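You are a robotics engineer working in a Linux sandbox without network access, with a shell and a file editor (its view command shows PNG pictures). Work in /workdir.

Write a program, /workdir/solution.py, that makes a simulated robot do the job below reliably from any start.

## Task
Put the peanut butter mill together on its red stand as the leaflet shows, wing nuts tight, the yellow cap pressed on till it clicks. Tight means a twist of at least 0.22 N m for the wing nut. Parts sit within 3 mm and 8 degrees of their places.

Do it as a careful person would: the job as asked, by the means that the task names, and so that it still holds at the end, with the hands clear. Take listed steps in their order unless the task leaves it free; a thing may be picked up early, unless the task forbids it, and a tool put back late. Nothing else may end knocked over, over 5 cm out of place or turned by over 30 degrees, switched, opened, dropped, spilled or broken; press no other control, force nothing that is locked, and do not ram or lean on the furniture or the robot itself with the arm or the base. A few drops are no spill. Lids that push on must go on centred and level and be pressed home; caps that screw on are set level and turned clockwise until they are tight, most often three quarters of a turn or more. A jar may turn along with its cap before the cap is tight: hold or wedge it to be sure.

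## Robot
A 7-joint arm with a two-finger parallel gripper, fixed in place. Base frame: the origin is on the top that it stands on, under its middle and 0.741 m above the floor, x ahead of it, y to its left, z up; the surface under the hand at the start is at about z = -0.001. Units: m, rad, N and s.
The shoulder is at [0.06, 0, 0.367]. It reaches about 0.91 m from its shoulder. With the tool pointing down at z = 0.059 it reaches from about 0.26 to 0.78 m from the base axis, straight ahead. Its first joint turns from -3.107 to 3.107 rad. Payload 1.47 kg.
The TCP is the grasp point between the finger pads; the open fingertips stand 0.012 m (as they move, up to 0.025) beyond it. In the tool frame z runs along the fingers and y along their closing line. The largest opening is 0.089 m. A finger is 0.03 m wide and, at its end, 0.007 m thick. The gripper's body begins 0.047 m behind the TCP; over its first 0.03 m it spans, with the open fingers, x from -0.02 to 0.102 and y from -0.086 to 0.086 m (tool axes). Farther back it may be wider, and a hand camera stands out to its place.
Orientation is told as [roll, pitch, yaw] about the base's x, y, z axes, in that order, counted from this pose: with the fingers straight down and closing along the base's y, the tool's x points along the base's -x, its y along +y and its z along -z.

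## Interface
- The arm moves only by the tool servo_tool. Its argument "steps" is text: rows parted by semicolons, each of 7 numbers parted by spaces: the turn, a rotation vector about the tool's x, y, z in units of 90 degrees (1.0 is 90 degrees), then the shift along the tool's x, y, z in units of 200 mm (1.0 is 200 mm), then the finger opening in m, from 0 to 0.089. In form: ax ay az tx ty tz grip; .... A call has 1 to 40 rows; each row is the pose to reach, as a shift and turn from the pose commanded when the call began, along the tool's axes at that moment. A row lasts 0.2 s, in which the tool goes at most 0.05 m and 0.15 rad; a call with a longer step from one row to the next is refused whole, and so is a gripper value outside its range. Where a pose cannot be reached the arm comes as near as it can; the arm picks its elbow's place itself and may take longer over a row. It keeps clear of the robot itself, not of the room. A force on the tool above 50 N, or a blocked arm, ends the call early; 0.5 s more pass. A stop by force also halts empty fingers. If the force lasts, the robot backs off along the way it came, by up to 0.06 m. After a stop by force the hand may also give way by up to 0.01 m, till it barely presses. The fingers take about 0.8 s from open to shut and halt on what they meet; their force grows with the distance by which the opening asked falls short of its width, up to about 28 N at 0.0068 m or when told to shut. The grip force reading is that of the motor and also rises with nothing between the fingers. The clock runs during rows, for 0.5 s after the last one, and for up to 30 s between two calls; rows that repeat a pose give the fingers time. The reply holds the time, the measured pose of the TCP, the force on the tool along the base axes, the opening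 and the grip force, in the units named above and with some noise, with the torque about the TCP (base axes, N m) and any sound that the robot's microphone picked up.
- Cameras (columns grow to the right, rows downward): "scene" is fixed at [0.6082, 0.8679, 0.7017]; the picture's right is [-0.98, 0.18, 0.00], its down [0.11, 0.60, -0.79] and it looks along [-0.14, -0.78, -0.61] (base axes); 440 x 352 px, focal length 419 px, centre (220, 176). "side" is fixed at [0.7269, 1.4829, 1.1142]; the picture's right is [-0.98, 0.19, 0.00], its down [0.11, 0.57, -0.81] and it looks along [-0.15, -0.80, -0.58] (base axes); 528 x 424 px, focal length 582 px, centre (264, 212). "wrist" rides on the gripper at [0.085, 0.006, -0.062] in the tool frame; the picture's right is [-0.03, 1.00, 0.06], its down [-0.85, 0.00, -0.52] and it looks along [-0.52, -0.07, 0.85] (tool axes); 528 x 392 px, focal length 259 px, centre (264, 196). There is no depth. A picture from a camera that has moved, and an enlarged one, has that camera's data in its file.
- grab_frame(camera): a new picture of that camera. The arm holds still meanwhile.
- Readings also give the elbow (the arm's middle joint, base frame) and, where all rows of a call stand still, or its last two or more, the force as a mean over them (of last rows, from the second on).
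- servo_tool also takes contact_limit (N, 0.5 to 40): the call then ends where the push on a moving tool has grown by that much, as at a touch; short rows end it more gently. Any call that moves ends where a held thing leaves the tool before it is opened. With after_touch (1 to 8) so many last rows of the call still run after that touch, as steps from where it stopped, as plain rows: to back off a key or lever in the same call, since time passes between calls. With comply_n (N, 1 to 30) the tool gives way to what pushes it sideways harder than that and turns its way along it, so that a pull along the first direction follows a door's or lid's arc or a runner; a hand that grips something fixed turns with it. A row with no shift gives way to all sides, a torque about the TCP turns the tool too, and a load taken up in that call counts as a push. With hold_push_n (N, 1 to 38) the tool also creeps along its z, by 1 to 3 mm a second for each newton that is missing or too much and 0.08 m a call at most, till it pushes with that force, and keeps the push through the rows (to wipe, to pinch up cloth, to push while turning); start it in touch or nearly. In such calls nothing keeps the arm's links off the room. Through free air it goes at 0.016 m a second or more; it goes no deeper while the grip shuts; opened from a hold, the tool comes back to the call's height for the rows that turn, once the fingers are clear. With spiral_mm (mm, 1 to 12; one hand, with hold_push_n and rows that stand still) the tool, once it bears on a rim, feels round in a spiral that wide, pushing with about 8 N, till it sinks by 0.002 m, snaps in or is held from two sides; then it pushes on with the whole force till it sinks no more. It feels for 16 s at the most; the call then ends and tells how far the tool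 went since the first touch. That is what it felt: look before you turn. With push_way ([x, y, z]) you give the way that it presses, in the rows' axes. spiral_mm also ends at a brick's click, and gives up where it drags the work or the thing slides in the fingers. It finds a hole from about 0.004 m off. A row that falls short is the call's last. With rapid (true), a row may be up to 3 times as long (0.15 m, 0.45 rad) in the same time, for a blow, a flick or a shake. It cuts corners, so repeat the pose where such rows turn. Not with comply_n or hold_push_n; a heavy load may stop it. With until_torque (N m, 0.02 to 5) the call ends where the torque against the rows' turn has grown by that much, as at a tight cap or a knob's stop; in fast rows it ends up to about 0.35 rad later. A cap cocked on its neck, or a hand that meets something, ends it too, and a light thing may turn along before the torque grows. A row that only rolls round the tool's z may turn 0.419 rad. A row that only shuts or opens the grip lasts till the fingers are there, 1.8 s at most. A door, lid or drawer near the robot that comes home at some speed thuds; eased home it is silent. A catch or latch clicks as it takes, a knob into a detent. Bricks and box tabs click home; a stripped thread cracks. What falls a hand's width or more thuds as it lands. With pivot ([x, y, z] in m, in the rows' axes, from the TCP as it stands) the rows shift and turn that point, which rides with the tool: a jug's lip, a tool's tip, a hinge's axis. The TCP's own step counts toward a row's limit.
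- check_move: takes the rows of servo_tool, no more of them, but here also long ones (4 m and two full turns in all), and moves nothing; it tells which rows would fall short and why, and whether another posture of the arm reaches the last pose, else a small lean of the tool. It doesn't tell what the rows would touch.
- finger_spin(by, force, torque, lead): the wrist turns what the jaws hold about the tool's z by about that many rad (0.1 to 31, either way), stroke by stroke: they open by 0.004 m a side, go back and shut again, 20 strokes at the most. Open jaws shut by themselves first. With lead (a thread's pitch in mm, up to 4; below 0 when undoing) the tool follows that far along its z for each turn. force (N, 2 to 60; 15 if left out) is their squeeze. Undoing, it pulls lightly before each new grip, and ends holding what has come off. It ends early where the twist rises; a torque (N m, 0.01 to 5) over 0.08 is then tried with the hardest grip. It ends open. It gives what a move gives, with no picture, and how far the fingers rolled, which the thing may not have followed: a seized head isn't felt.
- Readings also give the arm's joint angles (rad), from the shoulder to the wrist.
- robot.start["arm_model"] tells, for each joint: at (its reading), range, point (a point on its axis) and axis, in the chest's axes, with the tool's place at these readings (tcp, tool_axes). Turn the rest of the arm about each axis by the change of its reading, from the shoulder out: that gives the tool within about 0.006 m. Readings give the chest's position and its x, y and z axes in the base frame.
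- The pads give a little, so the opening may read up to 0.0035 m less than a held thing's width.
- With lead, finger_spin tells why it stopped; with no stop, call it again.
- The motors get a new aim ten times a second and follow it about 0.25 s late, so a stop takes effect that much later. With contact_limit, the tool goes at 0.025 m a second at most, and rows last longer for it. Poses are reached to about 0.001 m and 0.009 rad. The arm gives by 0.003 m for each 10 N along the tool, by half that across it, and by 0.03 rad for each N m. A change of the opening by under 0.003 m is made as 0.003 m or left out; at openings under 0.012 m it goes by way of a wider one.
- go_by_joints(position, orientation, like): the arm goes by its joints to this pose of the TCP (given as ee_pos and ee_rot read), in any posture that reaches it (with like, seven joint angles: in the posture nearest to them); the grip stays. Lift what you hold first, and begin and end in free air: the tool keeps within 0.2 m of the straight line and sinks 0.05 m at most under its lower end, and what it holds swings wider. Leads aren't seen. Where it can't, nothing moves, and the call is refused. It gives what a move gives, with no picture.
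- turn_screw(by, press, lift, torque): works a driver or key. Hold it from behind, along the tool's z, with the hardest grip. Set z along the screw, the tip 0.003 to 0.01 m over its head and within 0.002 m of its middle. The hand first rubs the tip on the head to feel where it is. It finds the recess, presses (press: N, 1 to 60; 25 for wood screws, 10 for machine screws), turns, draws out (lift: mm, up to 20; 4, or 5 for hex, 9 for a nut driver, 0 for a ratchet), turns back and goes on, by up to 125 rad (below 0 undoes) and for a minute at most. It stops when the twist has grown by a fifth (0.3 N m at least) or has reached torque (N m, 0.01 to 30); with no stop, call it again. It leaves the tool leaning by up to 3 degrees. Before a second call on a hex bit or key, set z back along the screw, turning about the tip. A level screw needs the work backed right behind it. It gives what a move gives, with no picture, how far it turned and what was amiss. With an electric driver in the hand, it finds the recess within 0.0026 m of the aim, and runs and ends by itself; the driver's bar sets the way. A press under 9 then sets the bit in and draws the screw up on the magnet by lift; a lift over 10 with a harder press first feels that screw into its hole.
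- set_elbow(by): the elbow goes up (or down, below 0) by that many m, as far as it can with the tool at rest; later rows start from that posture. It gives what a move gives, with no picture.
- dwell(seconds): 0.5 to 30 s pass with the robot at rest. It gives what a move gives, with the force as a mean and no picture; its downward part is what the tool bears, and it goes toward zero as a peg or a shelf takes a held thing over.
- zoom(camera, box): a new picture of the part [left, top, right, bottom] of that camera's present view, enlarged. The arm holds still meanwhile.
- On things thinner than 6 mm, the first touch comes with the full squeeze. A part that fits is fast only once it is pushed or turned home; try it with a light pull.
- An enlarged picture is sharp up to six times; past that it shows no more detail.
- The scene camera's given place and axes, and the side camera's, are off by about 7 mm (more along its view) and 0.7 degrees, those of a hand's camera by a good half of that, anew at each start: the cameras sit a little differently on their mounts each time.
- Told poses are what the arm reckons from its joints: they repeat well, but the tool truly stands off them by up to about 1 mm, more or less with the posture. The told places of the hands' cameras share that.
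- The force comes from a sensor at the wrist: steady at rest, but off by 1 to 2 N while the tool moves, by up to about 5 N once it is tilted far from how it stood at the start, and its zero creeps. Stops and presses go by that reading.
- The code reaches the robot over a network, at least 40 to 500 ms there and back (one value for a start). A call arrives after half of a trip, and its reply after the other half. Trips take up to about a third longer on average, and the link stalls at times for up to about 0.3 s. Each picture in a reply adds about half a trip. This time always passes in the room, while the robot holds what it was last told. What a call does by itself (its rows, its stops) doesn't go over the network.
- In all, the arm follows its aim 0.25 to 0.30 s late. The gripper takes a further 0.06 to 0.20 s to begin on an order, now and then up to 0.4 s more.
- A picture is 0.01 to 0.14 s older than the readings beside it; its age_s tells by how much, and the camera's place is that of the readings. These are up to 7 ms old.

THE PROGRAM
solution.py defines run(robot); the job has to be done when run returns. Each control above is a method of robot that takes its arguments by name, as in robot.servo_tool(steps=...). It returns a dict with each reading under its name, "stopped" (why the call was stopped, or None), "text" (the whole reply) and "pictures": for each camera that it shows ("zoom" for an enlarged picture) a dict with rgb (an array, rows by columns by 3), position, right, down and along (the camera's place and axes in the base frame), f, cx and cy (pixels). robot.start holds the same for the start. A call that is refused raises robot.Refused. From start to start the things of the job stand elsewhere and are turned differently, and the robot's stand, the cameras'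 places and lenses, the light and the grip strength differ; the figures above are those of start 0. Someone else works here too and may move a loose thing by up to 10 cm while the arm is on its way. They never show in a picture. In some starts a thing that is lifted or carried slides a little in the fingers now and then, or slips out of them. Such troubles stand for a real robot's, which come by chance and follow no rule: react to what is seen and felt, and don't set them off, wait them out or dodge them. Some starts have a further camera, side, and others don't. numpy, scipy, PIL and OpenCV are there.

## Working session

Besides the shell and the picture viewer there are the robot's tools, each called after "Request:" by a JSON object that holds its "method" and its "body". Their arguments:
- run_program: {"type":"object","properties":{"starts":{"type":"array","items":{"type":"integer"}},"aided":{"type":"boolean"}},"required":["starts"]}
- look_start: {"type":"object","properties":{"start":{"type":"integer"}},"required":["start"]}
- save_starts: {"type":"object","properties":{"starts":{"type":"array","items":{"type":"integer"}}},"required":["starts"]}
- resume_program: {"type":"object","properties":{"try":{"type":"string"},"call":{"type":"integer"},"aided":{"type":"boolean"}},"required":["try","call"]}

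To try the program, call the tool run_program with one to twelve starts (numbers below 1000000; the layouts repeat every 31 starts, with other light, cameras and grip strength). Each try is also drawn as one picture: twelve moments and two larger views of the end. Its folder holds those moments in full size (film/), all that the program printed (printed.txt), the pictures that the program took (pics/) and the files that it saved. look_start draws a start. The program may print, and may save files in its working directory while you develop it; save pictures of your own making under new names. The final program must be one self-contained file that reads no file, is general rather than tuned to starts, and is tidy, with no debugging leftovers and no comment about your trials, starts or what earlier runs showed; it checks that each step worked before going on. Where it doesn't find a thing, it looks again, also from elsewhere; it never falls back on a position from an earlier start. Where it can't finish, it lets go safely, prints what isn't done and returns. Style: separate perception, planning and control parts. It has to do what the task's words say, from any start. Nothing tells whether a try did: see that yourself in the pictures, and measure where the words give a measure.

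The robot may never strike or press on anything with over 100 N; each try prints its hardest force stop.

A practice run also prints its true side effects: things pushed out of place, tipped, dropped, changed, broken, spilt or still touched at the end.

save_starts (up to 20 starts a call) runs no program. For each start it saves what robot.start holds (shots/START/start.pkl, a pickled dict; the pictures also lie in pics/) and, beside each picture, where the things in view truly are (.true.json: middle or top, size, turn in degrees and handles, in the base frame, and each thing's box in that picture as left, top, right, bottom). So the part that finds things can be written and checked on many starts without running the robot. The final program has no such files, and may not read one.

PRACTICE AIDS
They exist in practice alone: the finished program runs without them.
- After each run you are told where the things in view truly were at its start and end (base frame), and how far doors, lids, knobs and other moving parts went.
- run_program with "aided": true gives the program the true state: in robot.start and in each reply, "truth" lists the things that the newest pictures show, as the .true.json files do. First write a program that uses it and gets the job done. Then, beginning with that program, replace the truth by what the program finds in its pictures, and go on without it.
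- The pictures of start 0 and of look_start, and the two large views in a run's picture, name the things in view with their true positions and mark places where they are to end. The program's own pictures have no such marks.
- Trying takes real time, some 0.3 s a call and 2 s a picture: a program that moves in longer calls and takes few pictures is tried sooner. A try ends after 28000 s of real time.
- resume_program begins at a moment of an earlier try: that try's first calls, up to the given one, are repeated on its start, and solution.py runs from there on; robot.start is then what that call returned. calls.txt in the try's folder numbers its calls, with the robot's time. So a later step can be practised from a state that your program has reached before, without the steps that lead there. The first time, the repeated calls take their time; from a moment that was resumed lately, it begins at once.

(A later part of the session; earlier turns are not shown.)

Request:
{"method": "run_program", "body": {"starts": [456,458,459,465,466,467]}}

```text
start 456: the program ran to its end; ended at 1089 s after 592 calls; force stops 0; side effects: none; picture: runs/053_start456/film.png
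truly, at the start (base frame, m): brass bush middle [0.414, 0.195, 0.011], turned 132.0 degrees; white thrust ring middle [0.691, 0.126, 0.0], turned 58.0 degrees; mill spindle middle [0.713, 0.344, 0.079], turned 158.0 degrees; toothed grinding plate middle [0.642, 0.478, 0.006], turned 164.0 degrees; feed worm middle [0.847, 0.289, 0.028], turned 40.0 degrees; red upper plate middle [0.309, 0.242, 0.009], turned -131.0 degrees; black spacer middle [0.498, 0.345, 0.005], turned -48.0 degrees; blue spring middle [0.566, 0.299, 0.004], turned -16.0 degrees; black spacer middle [0.507, -0.029, 0.005], turned -84.0 degrees; steel hopper middle [0.833, 0.193, 0.025], turned -35.0 degrees; mill crank middle [0.663, 0.007, 0.025], turned 49.0 degrees; wing nut middle [0.441, -0.124, 0.005], turned 40.0 degrees; wing nut middle [0.349, -0.105, 0.005], turned 40.0 degrees; yellow end cap middle [0.639, 0.275, 0.004], turned 119.0 degrees; leaflet middle [0.74, -0.153, 0.125], turned -138.0 degrees
truly, at the end (base frame, m): brass bush middle [0.531, 0.138, 0.054], turned 115.0 degrees; white thrust ring middle [0.531, 0.138, 0.073], turned 117.0 degrees; mill spindle middle [0.531, 0.138, 0.119], turned 164.0 degrees; toothed grinding plate middle [0.531, 0.139, 0.092], turned 164.0 degrees; feed worm middle [0.531, 0.138, 0.134], turned 43.0 degrees; red upper plate middle [0.532, 0.139, 0.104], turned -137.0 degrees; black spacer middle [0.583, 0.186, 0.083], turned -65.0 degrees; black spacer middle [0.48, 0.091, 0.083], turned 155.0 degrees; steel hopper middle [0.531, 0.139, 0.134], turned -61.0 degrees; mill crank middle [0.493, 0.103, 0.192], turned -137.0 degrees; wing nut middle [0.481, 0.091, 0.126], turned 123.0 degrees; wing nut middle [0.582, 0.186, 0.126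], turned 64.0 degrees; yellow end cap middle [0.53, 0.138, 0.195], turned 102.0 degrees
Setback: the wing nut does not go down to its seat.
The mill is put together.

start 458: the program ran to its end; ended at 1064 s after 481 calls; force stops 0; side effects: none; picture: runs/053_start458/film.png
truly, at the start (base frame, m): brass bush middle [0.308, 0.175, 0.009], turned -38.0 degrees; white thrust ring middle [0.672, 0.182, -0.001], turned 77.0 degrees; mill spindle middle [0.558, 0.204, 0.075], turned 76.0 degrees; toothed grinding plate middle [0.665, 0.4, 0.005], turned 167.0 degrees; feed worm middle [0.424, 0.282, 0.026], turned 140.0 degrees; red upper plate middle [0.337, -0.05, 0.007], turned -154.0 degrees; black spacer middle [0.733, 0.196, 0.003], turned 19.0 degrees; blue spring middle [0.461, 0.344, 0.002], turned 5.0 degrees; black spacer middle [0.261, 0.113, 0.003], turned -28.0 degrees; blue spring middle [0.267, -0.166, 0.002], turned -88.0 degrees; steel hopper middle [0.826, 0.253, 0.023], turned -74.0 degrees; mill crank middle [0.362, -0.222, 0.023], turned -105.0 degrees; wing nut middle [0.342, 0.238, 0.003], turned 35.0 degrees; wing nut middle [0.535, 0.01, 0.003], turned -36.0 degrees; yellow end cap middle [0.276, -0.202, 0.002], turned 48.0 degrees
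truly, at the end (base frame, m): brass bush middle [0.444, 0.093, 0.051], turned -51.0 degrees; white thrust ring middle [0.444, 0.094, 0.069], turned 48.0 degrees; mill spindle middle [0.444, 0.094, 0.114], turned 46.0 degrees; toothed grinding plate middle [0.445, 0.094, 0.087], turned 106.0 degrees; feed worm middle [0.444, 0.094, 0.128], turned 106.0 degrees; red upper plate middle [0.444, 0.094, 0.099], turned -133.0 degrees; black spacer middle [0.491, 0.142, 0.079], turned 35.0 degrees; black spacer middle [0.397, 0.044, 0.079], turned -178.0 degrees; steel hopper middle [0.444, 0.094, 0.129], turned -90.0 degrees; mill crank middle [0.409, 0.058, 0.185], turned -134.0 degrees; wing nut middle [0.491, 0.142, 0.121], turned -130.0 degrees; wing nut middle [0.398, 0.044, 0.121], turned 134.0 degrees; yellow end cap middle [0.444, 0.094, 0.188], turned 110.0 degrees; spindle block middle [0.557, 0.204, 0.014], turned -83.0 degrees
The mill is put together.

start 459: the program ran to its end; ended at 1075 s after 495 calls; force stops 0; side effects: none; picture: runs/053_start459/film.png
truly, at the start (base frame, m): brass bush middle [0.12, -0.219, 0.011], turned 4.0 degrees; white thrust ring middle [0.186, -0.478, 0.0], turned -164.0 degrees; mill spindle middle [0.233, -0.292, 0.075], turned -99.0 degrees; toothed grinding plate middle [0.339, -0.487, 0.006], turned 62.0 degrees; feed worm middle [0.343, -0.275, 0.027], turned 28.0 degrees; red upper plate middle [0.651, -0.058, 0.008], turned -83.0 degrees; black spacer middle [0.308, -0.156, 0.005], turned -157.0 degrees; blue spring middle [0.546, -0.341, 0.004], turned 171.0 degrees; black spacer middle [0.309, -0.376, 0.005], turned -112.0 degrees; blue spring middle [0.667, -0.315, 0.004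], turned -99.0 degrees; steel hopper middle [0.345, -0.089, 0.024], turned -69.0 degrees; mill crank middle [0.512, -0.057, 0.024], turned 79.0 degrees; wing nut middle [0.794, -0.111, 0.004], turned 139.0 degrees; wing nut middle [0.386, -0.375, 0.004], turned 138.0 degrees; yellow end cap middle [0.717, -0.228, 0.004], turned -24.0 degrees; leaflet middle [0.449, 0.151, 0.138], turned 6.0 degrees
truly, at the end (base frame, m): brass bush middle [0.493, -0.197, 0.052], turned -8.0 degrees; white thrust ring middle [0.493, -0.197, 0.07], turned -131.0 degrees; mill spindle middle [0.493, -0.197, 0.114], turned -57.0 degrees; toothed grinding plate middle [0.493, -0.198, 0.088], turned 3.0 degrees; feed worm middle [0.494, -0.198, 0.128], turned 63.0 degrees; red upper plate middle [0.493, -0.198, 0.099], turned -176.0 degrees; black spacer middle [0.426, -0.201, 0.079], turned 118.0 degrees; blue spring middle [0.426, -0.202, 0.103], turned 175.0 degrees; black spacer middle [0.56, -0.193, 0.079], turned -78.0 degrees; blue spring middle [0.56, -0.194, 0.103], turned -95.0 degrees; steel hopper middle [0.493, -0.198, 0.128], turned -35.0 degrees; mill crank middle [0.543, -0.195, 0.184], turned 3.0 degrees; wing nut middle [0.56, -0.194, 0.121], turned 88.0 degrees; wing nut middle [0.426, -0.201, 0.121], turned 175.0 degrees; yellow end cap middle [0.494, -0.197, 0.187], turned 54.0 degrees
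The mill is put together.

start 465: the program ran to its end; ended at 1014 s after 554 calls; force stops 0; side effects: none; picture: runs/053_start465/film.png
truly, at the start (base frame, m): brass bush middle [0.414, 0.214, 0.015], turned -131.0 degrees; white thrust ring middle [0.542, -0.11, 0.003], turned -157.0 degrees; mill spindle middle [0.582, 0.249, 0.083], turned -179.0 degrees; toothed grinding plate middle [0.684, 0.03, 0.01], turned -133.0 degrees; feed worm middle [0.719, -0.057, 0.032], turned 64.0 degrees; red upper plate middle [0.346, -0.1, 0.012], turned -142.0 degrees; black spacer middle [0.376, 0.066, 0.008], turned -21.0 degrees; blue spring middle [0.209, 0.132, 0.007], turned -70.0 degrees; black spacer middle [0.293, 0.222, 0.008], turned 24.0 degrees; blue spring middle [0.248, -0.05, 0.007], turned -171.0 degrees; steel hopper middle [0.842, 0.166, 0.028], turned -73.0 degrees; mill crank middle [0.448, -0.192, 0.029], turned -68.0 degrees; wing nut middle [0.526, 0.332, 0.008], turned -48.0 degrees; wing nut middle [0.152, -0.044, 0.008], turned -130.0 degrees; yellow end cap middle [0.501, 0.406, 0.007], turned -36.0 degrees; spindle block middle [0.582, 0.249, 0.019], turned -122.0 degrees
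truly, at the end (base frame, m): brass bush middle [0.49, 0.037, 0.058], turned -152.0 degrees; white thrust ring middle [0.49, 0.037, 0.077], turned -133.0 degrees; mill spindle middle [0.49, 0.037, 0.124], turned 158.0 degrees; toothed grinding plate middle [0.489, 0.037, 0.096], turned -142.0 degrees; feed worm middle [0.489, 0.038, 0.138], turned 98.0 degrees; red upper plate middle [0.489, 0.038, 0.108], turned 40.0 degrees; black spacer middle [0.435, -0.008, 0.087], turned 94.0 degrees; black spacer middle [0.544, 0.082, 0.087], turned 3.0 degrees; blue spring middle [0.544, 0.082, 0.113], turned 34.0 degrees; steel hopper middle [0.489, 0.038, 0.139], turned -110.0 degrees; mill crank middle [0.448, 0.006, 0.198], turned -142.0 degrees; wing nut middle [0.544, 0.082, 0.131], turned 82.0 degrees; wing nut middle [0.435, -0.008, 0.131], turned -112.0 degrees; yellow end cap middle [0.489, 0.037, 0.201], turned -70.0 degrees; spindle block middle [0.582, 0.249, 0.019], turned -122.0 degrees
Setback: the wing nut is not between the fingers.
Setback: the wing nut is not where it was.
The mill is put together.

start 466: the program ran to its end; ended at 1500 s after 1792 calls; force stops 0; side effects: none; picture: runs/053_start466/film.png
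truly, at the start (base frame, m): brass bush middle [0.391, 0.318, 0.009], turned -28.0 degrees; white thrust ring middle [0.443, 0.001, -0.002], turned -167.0 degrees; mill spindle middle [0.554, 0.267, 0.076], turned 148.0 degrees; toothed grinding plate middle [0.719, 0.381, 0.005], turned -5.0 degrees; feed worm middle [0.389, -0.076, 0.026], turned 20.0 degrees; red upper plate middle [0.225, -0.032, 0.007], turned -128.0 degrees; black spacer middle [0.259, -0.144, 0.003], turned -102.0 degrees; blue spring middle [0.149, 0.198, 0.002], turned 48.0 degrees; black spacer middle [0.468, 0.472, 0.003], turned 52.0 degrees; blue spring middle [0.225, 0.188, 0.002], turned 148.0 degrees; steel hopper middle [0.755, 0.239, 0.023], turned 41.0 degrees; mill crank middle [0.297, -0.23, 0.023], turned 128.0 degrees; wing nut middle [0.508, 0.416, 0.003], turned 115.0 degrees; wing nut middle [0.311, 0.208, 0.003], turned -132.0 degrees; yellow end cap middle [0.461, 0.246, 0.002], turned 130.0 degrees; leaflet middle [0.617, -0.134, 0.12], turned -145.0 degrees
truly, at the end (base frame, m): brass bush middle [0.376, 0.127, 0.051], turned -50.0 degrees; white thrust ring middle [0.376, 0.127, 0.07], turned -113.0 degrees; mill spindle middle [0.376, 0.127, 0.116], turned 159.0 degrees; toothed grinding plate middle [0.377, 0.127, 0.088], turned -21.0 degrees; feed worm middle [0.376, 0.126, 0.13], turned 39.0 degrees; red upper plate middle [0.376, 0.127, 0.101], turned -142.0 degrees; black spacer middle [0.321, 0.084, 0.08], turned 174.0 degrees; blue spring middle [0.429, 0.168, 0.105], turned 177.0 degrees; black spacer middle [0.43, 0.169, 0.08], turned 31.0 degrees; blue spring middle [0.325, 0.096, 0.105], turned -179.0 degrees; steel hopper middle [0.755, 0.239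, 0.023], turned 41.0 degrees; mill crank middle [0.297, -0.23, 0.023], turned 128.0 degrees; wing nut middle [0.508, 0.416, 0.003], turned 115.0 degrees; wing nut middle [0.311, 0.208, 0.003], turned -132.0 degrees; yellow end cap middle [0.461, 0.246, 0.002], turned 130.0 degrees
Setback: the blue spring is not seen in its seat.
Setback: the blue spring is not to be seen.
Setback: the blue spring is not to be seen.
Setback: the blue spring is not to be seen.
Setback: the blue spring is not to be seen.
Setback: the blue spring is not to be seen.
Setback: the blue spring is not to be seen.
Setback: the blue spring is not to be seen.
Setback: the blue spring is not to be seen.
Setback: the blue spring is not to be seen.
Setback: the blue spring is not to be seen.
Setback: the blue spring is not to be seen.
Setback: the blue spring is not to be seen.
Setback: the blue spring is not to be seen.
Setback: the blue spring is not to be seen.
Not done: blue spring, wing nut, wing nut, hopper, crank, yellow cap

start 467: the program ran to its end; ended at 1130 s after 568 calls; force stops 0; side effects: none; picture: runs/053_start467/film.png
truly, at the start (base frame, m): brass bush middle [0.301, -0.166, 0.005], turned 13.0 degrees; white thrust ring middle [0.469, -0.397, -0.006], turned 30.0 degrees; mill spindle middle [0.552, -0.307, 0.072], turned -150.0 degrees; toothed grinding plate middle [0.741, -0.331, 0.0], turned -153.0 degrees; feed worm middle [0.643, -0.405, 0.022], turned -147.0 degrees; red upper plate middle [-0.043, -0.376, 0.003], turned 72.0 degrees; black spacer middle [0.587, -0.43, -0.001], turned 147.0 degrees; blue spring middle [0.403, -0.384, -0.002], turned 47.0 degrees; black spacer middle [0.487, -0.217, -0.001], turned -140.0 degrees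; blue spring middle [0.177, -0.301, -0.002], turned -88.0 degrees; steel hopper middle [0.63, -0.104, 0.019], turned 175.0 degrees; mill crank middle [0.259, -0.46, 0.019], turned 177.0 degrees; wing nut middle [0.178, -0.386, -0.001], turned -158.0 degrees; wing nut middle [0.365, -0.08, -0.001], turned -65.0 degrees; yellow end cap middle [0.206, -0.124, -0.002], turned 156.0 degrees; leaflet middle [0.246, -0.662, 0.132], turned 171.0 degrees
truly, at the end (base frame, m): brass bush middle [0.314, -0.318, 0.048], turned 1.0 degrees; white thrust ring middle [0.314, -0.318, 0.067], turned 41.0 degrees; mill spindle middle [0.314, -0.318, 0.113], turned -125.0 degrees; toothed grinding plate middle [0.315, -0.318, 0.085], turned 175.0 degrees; feed worm middle [0.314, -0.318, 0.127], turned 175.0 degrees; red upper plate middle [0.315, -0.318, 0.098], turned -5.0 degrees; black spacer middle [0.384, -0.323, 0.077], turned 173.0 degrees; black spacer middle [0.245, -0.313, 0.077], turned 79.0 degrees; steel hopper middle [0.315, -0.318, 0.128], turned 95.0 degrees; mill crank middle [0.263, -0.314, 0.186], turned 175.0 degrees; wing nut middle [0.245, -0.313, 0.12], turned 117.0 degrees; wing nut middle [0.384, -0.323, 0.12], turned -135.0 degrees; yellow end cap middle [0.314, -0.318, 0.189], turned 152.0 degrees; spindle block middle [0.552, -0.307, 0.01], turned -147.0 degrees
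Setback: the upper plate is not between the fingers.
Setback: the upper plate is not where it was.
Setback: the wing nut is not seen in its seat.
The mill is put together.
```

```bash
cd /workdir && ls runs | tail -12 && cat runs/053_start466/printed.txt | head -60 && ls runs/053_start466/pics | wc -l && md5sum solution.py
```

```text
048_start452
048_start453
048_start455
049_start316
050_start316
052_start450
053_start456
053_start458
053_start459
053_start465
053_start466
053_start467
Setback: the blue spring is not seen in its seat.
Setback: the blue spring is not to be seen.
Setback: the blue spring is not to be seen.
Setback: the blue spring is not to be seen.
Setback: the blue spring is not to be seen.
Setback: the blue spring is not to be seen.
Setback: the blue spring is not to be seen.
Setback: the blue spring is not to be seen.
Setback: the blue spring is not to be seen.
Setback: the blue spring is not to be seen.
Setback: the blue spring is not to be seen.
Setback: the blue spring is not to be seen.
Setback: the blue spring is not to be seen.
Setback: the blue spring is not to be seen.
Setback: the blue spring is not to be seen.
Not done: blue spring, wing nut, wing nut, hopper, crank, yellow cap
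2514
8bf2bdaff17c4509ad64eb995a3e3054  solution.py
```

```bash
cd /workdir && cat src/66_fitter.py
```

```text
class Hand:
    """Takes parts, carries them and sets them down."""

    def __init__(self, arm, eye, planner):
        self.arm, self.eye, self.planner, self.scene = arm, eye, planner, planner.scene
        self.part = self.plan = self.load = None

    @property
    def held(self):
        """The held part's body, where it is now."""
        return self.load.at(self.arm.tool @ self.load.pose)

    @property
    def has_lost_load(self):
        return self.load and not self.arm.is_holding

    def check(self, arrived):
        if self.has_lost_load:
            raise Setback(f"the {self.part.kind.name} slipped out of the fingers")
        if not arrived:
            raise Setback("the arm did not get through")

    def go(self, pose):
        distance, angle = self.arm.aim.apart(pose)
        if distance < 0.012 and angle < 0.06:
            arrived = self.arm.move(pose)
        else:
            arrived = self.arm.travel(pose, self.planner.room(self.part), self.load)
        if not (arrived or self.has_lost_load):
            self.planner.failed_poses.append(pose)
        self.check(arrived)

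    def approach(self, part, make_plan):
        """Goes over the part and looks at it closely; gives the transfer that suits it, or None."""
        for _ in range(4):
            plan = make_plan()
            if not plan:
                return None
            self.arm.grip(plan.source.opening)
            self.go(plan.source.path[-1])
            before = part.body.pose
            if not self.scene.refit(part, self.eye.close_up(part.body.skin, 0.012)):
                raise Setback(f"the {part.kind.name} is not where it was")
            shift, angle = before.apart(part.body.pose)
            if shift < 4 * MM and angle < 0.05:
                change = part.body.pose @ before.inverse()
                plan.source.path = [change @ pose for pose in plan.source.path]
                return plan
        raise Setback(f"the {part.kind.name} does not keep still")

    def miss(self, part, plan, what):
        """Backs out of a grasp that has failed; after two in a row the part is looked for and taken anew."""
        grasp, risen, clear = plan.source.path
        self.arm.grip(plan.source.opening)
        self.arm.follow(self.arm.line(risen, clear) if self.arm.tool.p[2] < risen.p[2] else self.arm.line(clear))
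        part.misses += 1
        if part.misses % 2 == 0:
            self.planner.failed_poses.append(grasp)
            self.scene.forget(part)
        raise Setback(what)

    def take(self, part, plan):
        arm, (grasp, risen, clear) = self.arm, plan.source.path
        if not (arm.move(risen.blend(clear, 0.25)) and arm.follow(arm.line(risen, grasp) + [grasp], contact_limit=5)):
            self.miss(part, plan, f"the fingers met something over the {part.kind.name}")
        arm.grip(0)
        misfit = abs(arm.width - plan.grip.width * part.body.scale * MM)
        if not arm.is_holding or misfit > 4 * MM and not plan.grip.rough:
            self.miss(part, plan, f"the {part.kind.name} is not between the fingers")
        part.misses = 0
        arm.has_clicked = False
        self.part, self.plan, self.load = part, plan, part.body.at(arm.tool.inverse() @ part.body.pose)
        self.check(arm.follow(arm.line(risen, clear, step=0.015)))

    def look(self, foot=(-np.inf, np.inf)):
        """Looks how the part lies between the fingers; touch may have told bounds for its foot's height."""
        view = self.eye.close_up(self.held.skin, 0.01)
        body = locate_held(self.held, view, self.scene.bodies(self.part))
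        if body:
            sight, z = body.middle - view.pose.p, body.pose.p[2]
            pose = body.pose.shifted(sight / sight[2] * (np.clip(z, *foot) - z))
            self.load = body.at(self.arm.tool.inverse() @ pose)

    def bring(self):
        """Takes the held part to just over where it goes."""
        _, hover, clear = self.plan.target.path
        self.go(clear)
        self.check(self.arm.move(hover, rest=2))
        if not self.plan.grip.rough:
            self.look()

    def aim_for(self, goal):
        """The pose to command so that the held part is at the goal (a pose)."""
        pose, period = self.held.pose, self.part.kind.period
        rotation = between(pose.R[:, 2], goal.R[:, 2])
        if period and self.part.kind is not NUT and goal.tilt < 0.1:
            rotation = turn(Z * wrap(turn_vector(goal.R @ (rotation @ pose.R).T)[2], period)) @ rotation
        axes = rotation @ self.arm.tool.R
        return Pose(goal.p - axes @ self.load.pose.p, axes)

    @property
    def swing(self):
        """By how much the held part has tipped between the fingers."""
        planned = self.plan.target.path[0].R.T @ self.plan.goal.pose.R[:, 2]
        return norm(planned - self.load.pose.R[:, 2])

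    def release(self):
        """Opens, and leaves as planned."""
        arm, (_, risen, clear) = self.arm, self.plan.target.path
        self.part.body = self.held
        self.part = self.load = None
        arm.grip(self.plan.target.opening)
        up = Pose(np.r_[arm.aim.p[:2], max(risen.p[2], arm.aim.p[2])], arm.aim.R)
        self.check(arm.follow(arm.line(up, up.shifted(clear.p - risen.p))))

    def set_down(self):
        """Puts the held part on the table, which rights it if it has tipped between the fingers."""
        arm, part, plan = self.arm, self.part, self.plan
        self.bring()
        aim = self.aim_for(plan.goal.pose) if self.swing < 0.15 else plan.target.path[0]
        self.check(arm.move(Pose(np.r_[aim.p[:2], arm.aim.p[2]], aim.R), rest=1))
        for limit in (1.5, 6, 6):
            if arm.tool.p[2] > aim.p[2] + 2.5 * MM:
                arm.feel(aim.shifted(-2.5 * MM * Z * (plan.grip is not ENDWAYS)), limit, 1 * MM)
                self.check(True)
        self.release()
        part.body = plan.goal
        if plan.target is not plan.source:
            spot = np.r_[plan.goal.middle[:2], self.scene.table_z]
            part.body = part.kind.resting(spot, plan.goal.pose.R, plan.goal.scale)
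            if not self.scene.refit(part, self.eye.close_up(part.body.skin, 0.025), fallen=plan.goal.pose.tilt > 0.1):
                raise Setback(f"the {part.kind.name} did not stay where it was put")

    def recover(self):
        """Gets the hand free after a setback; a part that it still holds is set aside."""
        if self.load and self.arm.is_holding:
            self.rise()
            self.check(True)
            self.plan = self.planner.aside(self.part, self.plan)
            self.set_down()
        elif self.load:
            self.part.body = self.held
            self.scene.forget(self.part)
            self.part = self.load = None
        self.rise()

    def rise(self):
        """Goes straight up until there is room round the hand and what it holds."""
        arm, room = self.arm, self.planner.room(self.part)
        for height in np.arange(0, 0.2, 0.01):
            pose = arm.aim.shifted(height * Z)
            points = pose.apply(self.load.skin if self.load else fingertip(arm.width) * Z[None])
            if min(room.for_hand(pose, arm.width), room.for_points(points), points[:, 2].min() - room.table_z) > 0.015:
                break
        if height:
            arm.move(pose, 0.01, contact_limit=20)


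PROBES = [np.array(probe) for probe in (
    (0, 0), (1, 0), (-1, 0), (0, 1), (0, -1), (1, 1), (-1, -1), (1, -1), (-1, 1), (2, 0), (-2, 0), (0, 2), (0, -2))]
NUT_END = 122.5
NUT_PITCH = 1.25 * MM
WING_OPENING = 14 * MM
TIGHT = 0.29
SLACK = 2.5 * MM
MOST_SWING = 0.25


class Fitter:
    """Puts parts on the mill and makes them fast."""

    def __init__(self, hand):
        self.hand, self.arm, self.eye = hand, hand.arm, hand.eye
        self.planner, self.scene = hand.planner, hand.scene
        self.free_force = np.zeros(3)

    def find_mouth(self, step, goal):
        """The goal's pose, set over the hole, stud or spindle as the camera sees it from here."""
        stand, hand = self.scene.stand, self.hand
        host = self.scene.of_kind(SPINDLE)[0].body if step.entry == SPINDLE_TOP else stand
        view = self.eye.close_up(stand.point(step.x, 0, step.entry), 0.03)
        others = [body for body in self.scene.bodies(hand.part) if body is not host] + [hand.held]
        return goal.pose.shifted((host.pose.p - stand.pose.p) * [1, 1, 0] + locate_host(host, view, others))

    def ledges(self, step):
        """The heights over the seat at which the part may bear."""
        return (np.array([*step.ledges, step.seat]) - step.seat) * self.scene.scale * MM

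    def lower(self, step, seat):
        """Feels down, slowly past the ledges; gives the height over the seat at which the part bears."""
        aim, ledges = self.hand.aim_for(seat), self.ledges(step)
        heights = [self.arm.aim.p[2] - aim.p[2]]
        while heights[-1] > -6 * MM:
            heights.append(heights[-1] - np.clip(np.abs(heights[-1] - ledges).min() / 3, 1 * MM, 5 * MM))
        self.arm.follow([aim.shifted(height * Z) for height in heights[1:]],
                        contact_limit=2.5 if step.kind is NUT else 5)
        self.hand.check(True)
        return self.hand.held.pose.p[2] - seat.p[2]

    def probes(self, step, seat):
        """Poses near the seat to try for a part that bears too early, first the way that it is pushed."""
        push = (self.arm.force - self.free_force)[:2]
        way = unit(push) * (norm(push) > 1.2)
        shifted = [seat.shifted(np.r_[probe, 0] * MM) for probe in sorted(PROBES, key=lambda p: norm(p - way))]
        twists = (0.07, 0.2, 0.33, 0.46) if step.kind in KEYED else (0.015,) if step.kind is UPPER else ()
        turned = [seat.turned(Z * side * twist) for twist in twists for side in (1, -1)]
        return shifted[:1] + turned[:2] + shifted[1:] + turned[2:]

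    def feel_round(self, step, seat):
        """Feels round with a small part that bears too early; gives the pose at which it sank, or None."""
        if self.hand.load.radius > SMALL or not step.rise:
            return None
        before = self.hand.held.pose.p[2]
        self.arm.spiral(5)
        self.hand.check(True)
        foot = self.hand.held.pose.p
        return Pose(np.r_[foot[:2], seat.p[2]], seat.R) if foot[2] < before - 1 * MM else None

    def tap_round(self, step, seat, gap):
        """Lifts a part that bears too early and tries beside; gives the pose at which it sank, or None.

        Where it is caught on a ledge, that tells its height, and it is looked at again.
        """
        arm, hand, ledges = self.arm, self.hand, self.ledges(step)
        ledge, touched, rubs = ledges[np.abs(ledges - gap).argmin()], arm.tool.p[2], self.only_rubs(step, gap)
        for count, other in enumerate(self.probes(step, seat)[:3 if rubs else None]):
            hand.check(arm.move(Pose(np.r_[arm.aim.p[:2], touched + 2.5 * MM], arm.aim.R), rest=1))
            if abs(ledge - gap) < 0.01 and count % 5 == 0 and not rubs:
                hand.look(seat.p[2] + ledge + arm.tool.p[2] - touched + np.array([-2, 0.7]) * MM)
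            if hand.swing > MOST_SWING:
                raise Setback(f"the {hand.part.kind.name} has tipped between the fingers")
            lifted = hand.held.pose.p[2] - seat.p[2]
            hand.check(arm.move(hand.aim_for(other).shifted(lifted * Z), rest=1))
            if self.lower(step, other) < max(SLACK, lifted - 4.5 * MM):
                return other
        return None

    def only_rubs(self, step, gap):
        """Whether a part that bears so high over its seat is past all ledges and nearly down."""
        return gap < min(0.02, self.ledges(step)[-2] - 7 * MM)

    def work_in(self, step, seat):
        """Lowers the held part until it sits, or only rubs a little over its seat; gives that seat, or None."""
        self.free_force = self.arm.force
        slack = np.clip(self.lower(step, seat) - 2 * MM, SLACK, 4 * MM)
        for _ in range(8):
            gap = self.hand.held.pose.p[2] - seat.p[2]
            if gap < slack:
                return seat
            deeper = self.feel_round(step, seat) or self.tap_round(step, seat, gap)
            if not deeper:
                break
            seat = deeper
        return seat if self.only_rubs(step, gap) else None

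    def line_up(self, seat):
        """Turns the held crank, and the spindle with it, to lie along the stand; gives its seat then."""
        twist = Z * wrap(self.scene.stand.pose.yaw - seat.yaw)
        if norm(twist) < 0.05:
            return seat
        arc = [self.arm.aim.turned(share * twist, seat.p) for share in np.linspace(0, 1, 12)]
        self.hand.check(self.arm.follow(arc))
        return seat.turned(twist)

    def straighten(self, crank):
        """Looks whether the fitted crank has turned aside; if so, lines it up again by its handle."""
        arm, hand, scene = self.arm, self.hand, self.scene
        for _ in range(4):
            body = crank.body = locate_turned(crank, self.eye.close_up(crank.body.skin, 0.04), scene.bodies(crank))
            if abs(wrap(body.pose.yaw - scene.stand.pose.yaw)) < 0.08:
                return
            if access := self.planner.from_above(crank, body.point(103, 0, 35), body.pose.yaw + circle(2), 0.045):
                grasp, _, clear = access.path
                arm.grip(access.opening)
                hand.go(clear)
                hand.check(arm.move(grasp, contact_limit=5))
                arm.grip(0)
                try:
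                    crank.body = body.at(self.line_up(body.pose))
                finally:
                    arm.grip(access.opening)
                hand.check(arm.move(arm.aim.shifted(0.07 * Z)))
        print("Not done: the crank does not lie along the stand.")

    def insert(self, step):
        """Puts the held part in its place, lets go, and looks whether it sits."""
        hand, part, goal = self.hand, self.hand.part, self.hand.plan.goal
        hand.bring()
        if hand.swing > MOST_SWING:
            raise Setback(f"the {part.kind.name} has tipped between the fingers")
        seat = self.find_mouth(step, goal)
        over = (step.rise * goal.scale + 5 * MM) * Z
        hand.check(self.arm.move(hand.aim_for(seat).shifted(over), rest=2))
        seat = self.work_in(step, seat)
        if not seat:
            raise Setback(f"the {part.kind.name} does not go down to its seat")
        if step.kind is CRANK:
            seat = self.line_up(seat)
        hand.release()
        expected = goal.at(seat) if step.kind in (CRANK, CAP) else goal
        self.scene.spot_seated(part, expected, [self.eye.close_up(expected.skin, 0.01)])
        if not part.fitted:
            raise Setback(f"the {part.kind.name} is not seen in its seat")

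    def wind(self, angle, step, zero):
        """Turns the gripped nut clockwise by an angle, or till it is tight; tells whether it is."""
        arm, angles = self.arm, np.linspace(0, angle, int(angle / step) + 2)[1:]
        arm.follow([arm.aim.turned(-Z * part) for part in angles], until_torque=0.1)
        twists = [0.1 if arm.stopped else arm.torque[2] - zero]
        while max(twists[-2:]) > 0.07 and min(twists[-2:]) < TIGHT and len(twists) < 12:
            arm.follow([arm.aim.turned(-Z * np.clip(1.4 * (TIGHT + 0.02 - twists[-1]), 0, 0.1))] * 3)
            twists.append(arm.torque[2] - zero)
        return len(twists) > 1 and min(twists[-2:]) >= TIGHT

    def stroke(self, angle, step, zero):
        """Shuts on the wings, winds and opens; tells whether the nut is tight, and how it drew the hand to its axis."""
        arm, free = self.arm, self.arm.tool.p
        try:
            arm.grip(0)
            if not 2 * MM < arm.width < 6 * MM:
                raise Setback("the wing nut's wings are not between the fingers")
            gripped = arm.tool.p
            return self.wind(angle, step, zero), (gripped + arm.tool.p) / 2 - free
        finally:
            arm.grip(WING_OPENING)

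    def tighten(self, nut):
        """Screws a wing nut down by half turns until it is tight."""
        arm, hand, stand = self.arm, self.hand, self.scene.stand
        last = arm.model.bearing(nut.body.pose.p) - np.pi / 2
        lowest = stand.point(0, 0, NUT_END)[2]

        def on_wings(yaw):
            tips = max(nut.body.point(0, 0, 13)[2], stand.point(0, 0, STUD_TOP + 1.5)[2])
            return Pose(np.r_[nut.body.pose.p[:2], tips + fingertip(4 * MM)], leaning(yaw))

        arm.grip(WING_OPENING)
        now = last + (nut.body.pose.yaw - last) % np.pi
        hand.go(on_wings(now).shifted(0.07 * Z))
        self.scene.spot_seated(nut, nut.body, [self.eye.close_up(nut.body.skin, 0.01)])
        if not nut.fitted:
            raise Setback("the wing nut is not on its stud")
        yaw, zeros = last + (nut.body.pose.yaw - last) % np.pi, []
        for _ in range(24):
            back = [on_wings(a).shifted(0.013 * Z) for a in np.linspace(now, yaw, int(abs(yaw - now) / 0.38) + 2)]
            hand.check(arm.follow(arm.line(back[0]) + back[1:] + [back[-1]] + [on_wings(yaw)] * 2, contact_limit=6))
            zeros.append(arm.torque[2])
            step = 0.26 if nut.body.pose.p[2] > lowest + 2 * MM else 0.1
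            tight, drag = self.stroke(yaw - last, step, np.mean(zeros[-6:]))
            sunk = min(NUT_PITCH * stand.scale * (yaw - last) / (2 * np.pi), nut.body.pose.p[2] - lowest)
            nut.body = nut.body.at(Pose(nut.body.pose.p + np.r_[drag[:2], -sunk], turn(Z * arm.tool.yaw)))
            if tight:
                hand.check(arm.move(arm.aim.shifted(0.09 * Z)))
                return
            now, yaw = last + 1 + wrap(arm.aim.yaw - last - 1), last + np.pi
        raise Setback("the wing nut does not get tight")

    def press(self, cap):
        """Presses on the cap with shut fingers, harder and harder, until it clicks.

        The fingers hold the spindle up against the crank's weight, and ease off so that it stays upright.
        """
        arm, hand = self.arm, self.hand
        access = self.planner.from_above(cap, cap.body.point(0, 0, 16), circle(12), 0.0)
        if not access:
            raise Setback("there is no room to press on the cap")
        top, risen, clear = access.path
        arm.grip(0)
        hand.go(clear)
        hand.check(arm.move(risen.shifted(6 * MM * Z), rest=1))
        if arm.feel(top.shifted(-6 * MM * Z), 3, 1.5 * MM):
            cap.fitted = False
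            raise Setback("the cap is not under the fingers")
        upright = self.scene.stand.point(-1.5, 0, SPINDLE_TOP)
        for push in (10, 17, 24, 30, 35, 38):
            if not arm.has_clicked:
                arm.bear(upright, push)
        if not arm.has_clicked:
            arm.feel(arm.aim.shifted(-3 * MM * Z), 7, 0.3 * MM)
        for push in (15, 8, 5, 5):
            arm.bear(upright, push)
        hand.check(arm.follow(arm.line(arm.aim.shifted(0.015 * Z), clear, step=0.01)))
        if not arm.has_clicked:
            raise Setback("the cap has not clicked")
```

```bash
cd /workdir && cat src/70_job.py
```

```text
# =============================================================================
# The job
# =============================================================================

ATTEMPTS = 15


class Job:
    """Works through the leaflet's steps."""

    def __init__(self, robot):
        self.arm = Arm(robot)
        self.eye = Eye(robot, self.arm)
        self.scout = Scout(self.arm, self.eye)
        self.hand, self.chosen = None, {}

    def prepare(self):
        self.scene = self.scout.survey()
        self.planner = Planner(self.arm.model, self.scene, self.eye.mount)
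        self.hand = Hand(self.arm, self.eye, self.planner)
        self.fitter = Fitter(self.hand)

    def shift(self, part):
        """Moves a part to a better place or posture on the table; tells whether there was one."""
        plan = self.hand.approach(part, lambda: self.planner.to_table(part))
        if plan:
            self.hand.take(part, plan)
            self.hand.set_down()
        return plan is not None

    def make_room(self, part):
        """Before a part is fitted, moves away the other ones that the growing mill would box in."""
        for other in self.planner.loose_parts() if part.body else ():
            if other is not part and self.planner.gets_boxed_in(other):
                self.shift(other)

    def place(self, part, step):
        """Brings a part to the step's seat, by way of the table if it needs another grip."""
        hand, planner = self.hand, self.planner
        if not part.body:
            self.scout.search(planner, part, step)
            if part.fitted:
                return
        for _ in range(6):
            if plan := hand.approach(part, lambda: planner.to_seat(part, step)):
                hand.take(part, plan)
                self.fitter.insert(step)
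                return
            if not any(self.shift(other) for other in (part, *planner.neighbours(part))):
                break
        self.scene.forget(part)
        raise Setback(f"there is no way to take the {part.kind.name}")

    def do(self, step):
        """Does what is left of a step; once begun, it keeps to the same one of two like parts."""
        if step not in self.chosen:
            self.chosen[step] = min(self.scene.of_kind(step.kind), key=lambda part: (part.fitted, not part.body))
        part = self.chosen[step]
        if not part.fitted:
            self.make_room(part)
            self.place(part, step)
        if step.kind is NUT:
            self.fitter.tighten(part)
        if step.kind is CAP:
            self.fitter.straighten(self.scene.of_kind(CRANK)[0])
            self.fitter.press(part)

    def withdraw(self):
        """Leaves the hand empty and well clear of everything."""
        self.hand.recover()
        self.arm.move(self.arm.aim.shifted(0.1 * Z))
        self.arm.grip(FULL_OPENING)

    def persist(self, action, *arguments):
        """Tries an action until it works; tells whether it did."""
        for attempt in range(ATTEMPTS):
            try:
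                if attempt and self.hand:
                    self.hand.recover()
                action(*arguments)
                return True
            except Setback as setback:
                print(f"Setback: {setback}.")
        return False


def run(robot):
    job, left = Job(robot), list(STEPS)
    if job.persist(job.prepare):
        while left and job.persist(job.do, left[0]):
            left.pop(0)
        job.persist(job.withdraw)
    print("Not done: " + ", ".join(step.kind.name for step in left) if left else "The mill is put together.")
```

```bash
cd /workdir && wc -l runs/053_start466/calls.txt && grep -n "spiral" runs/053_start466/calls.txt | head -20; ls runs/053_start466; head -5 runs/053_start466/calls.txt | cut -c1-300
```

```text
1715 runs/053_start466/calls.txt
calls.txt
film
film.png
pics
printed.txt
solution.py
1 2.5 s go_by_joints
2 2.7 s grab_frame
3 5.4 s go_by_joints
4 5.6 s grab_frame
5 8.3 s go_by_joints
```

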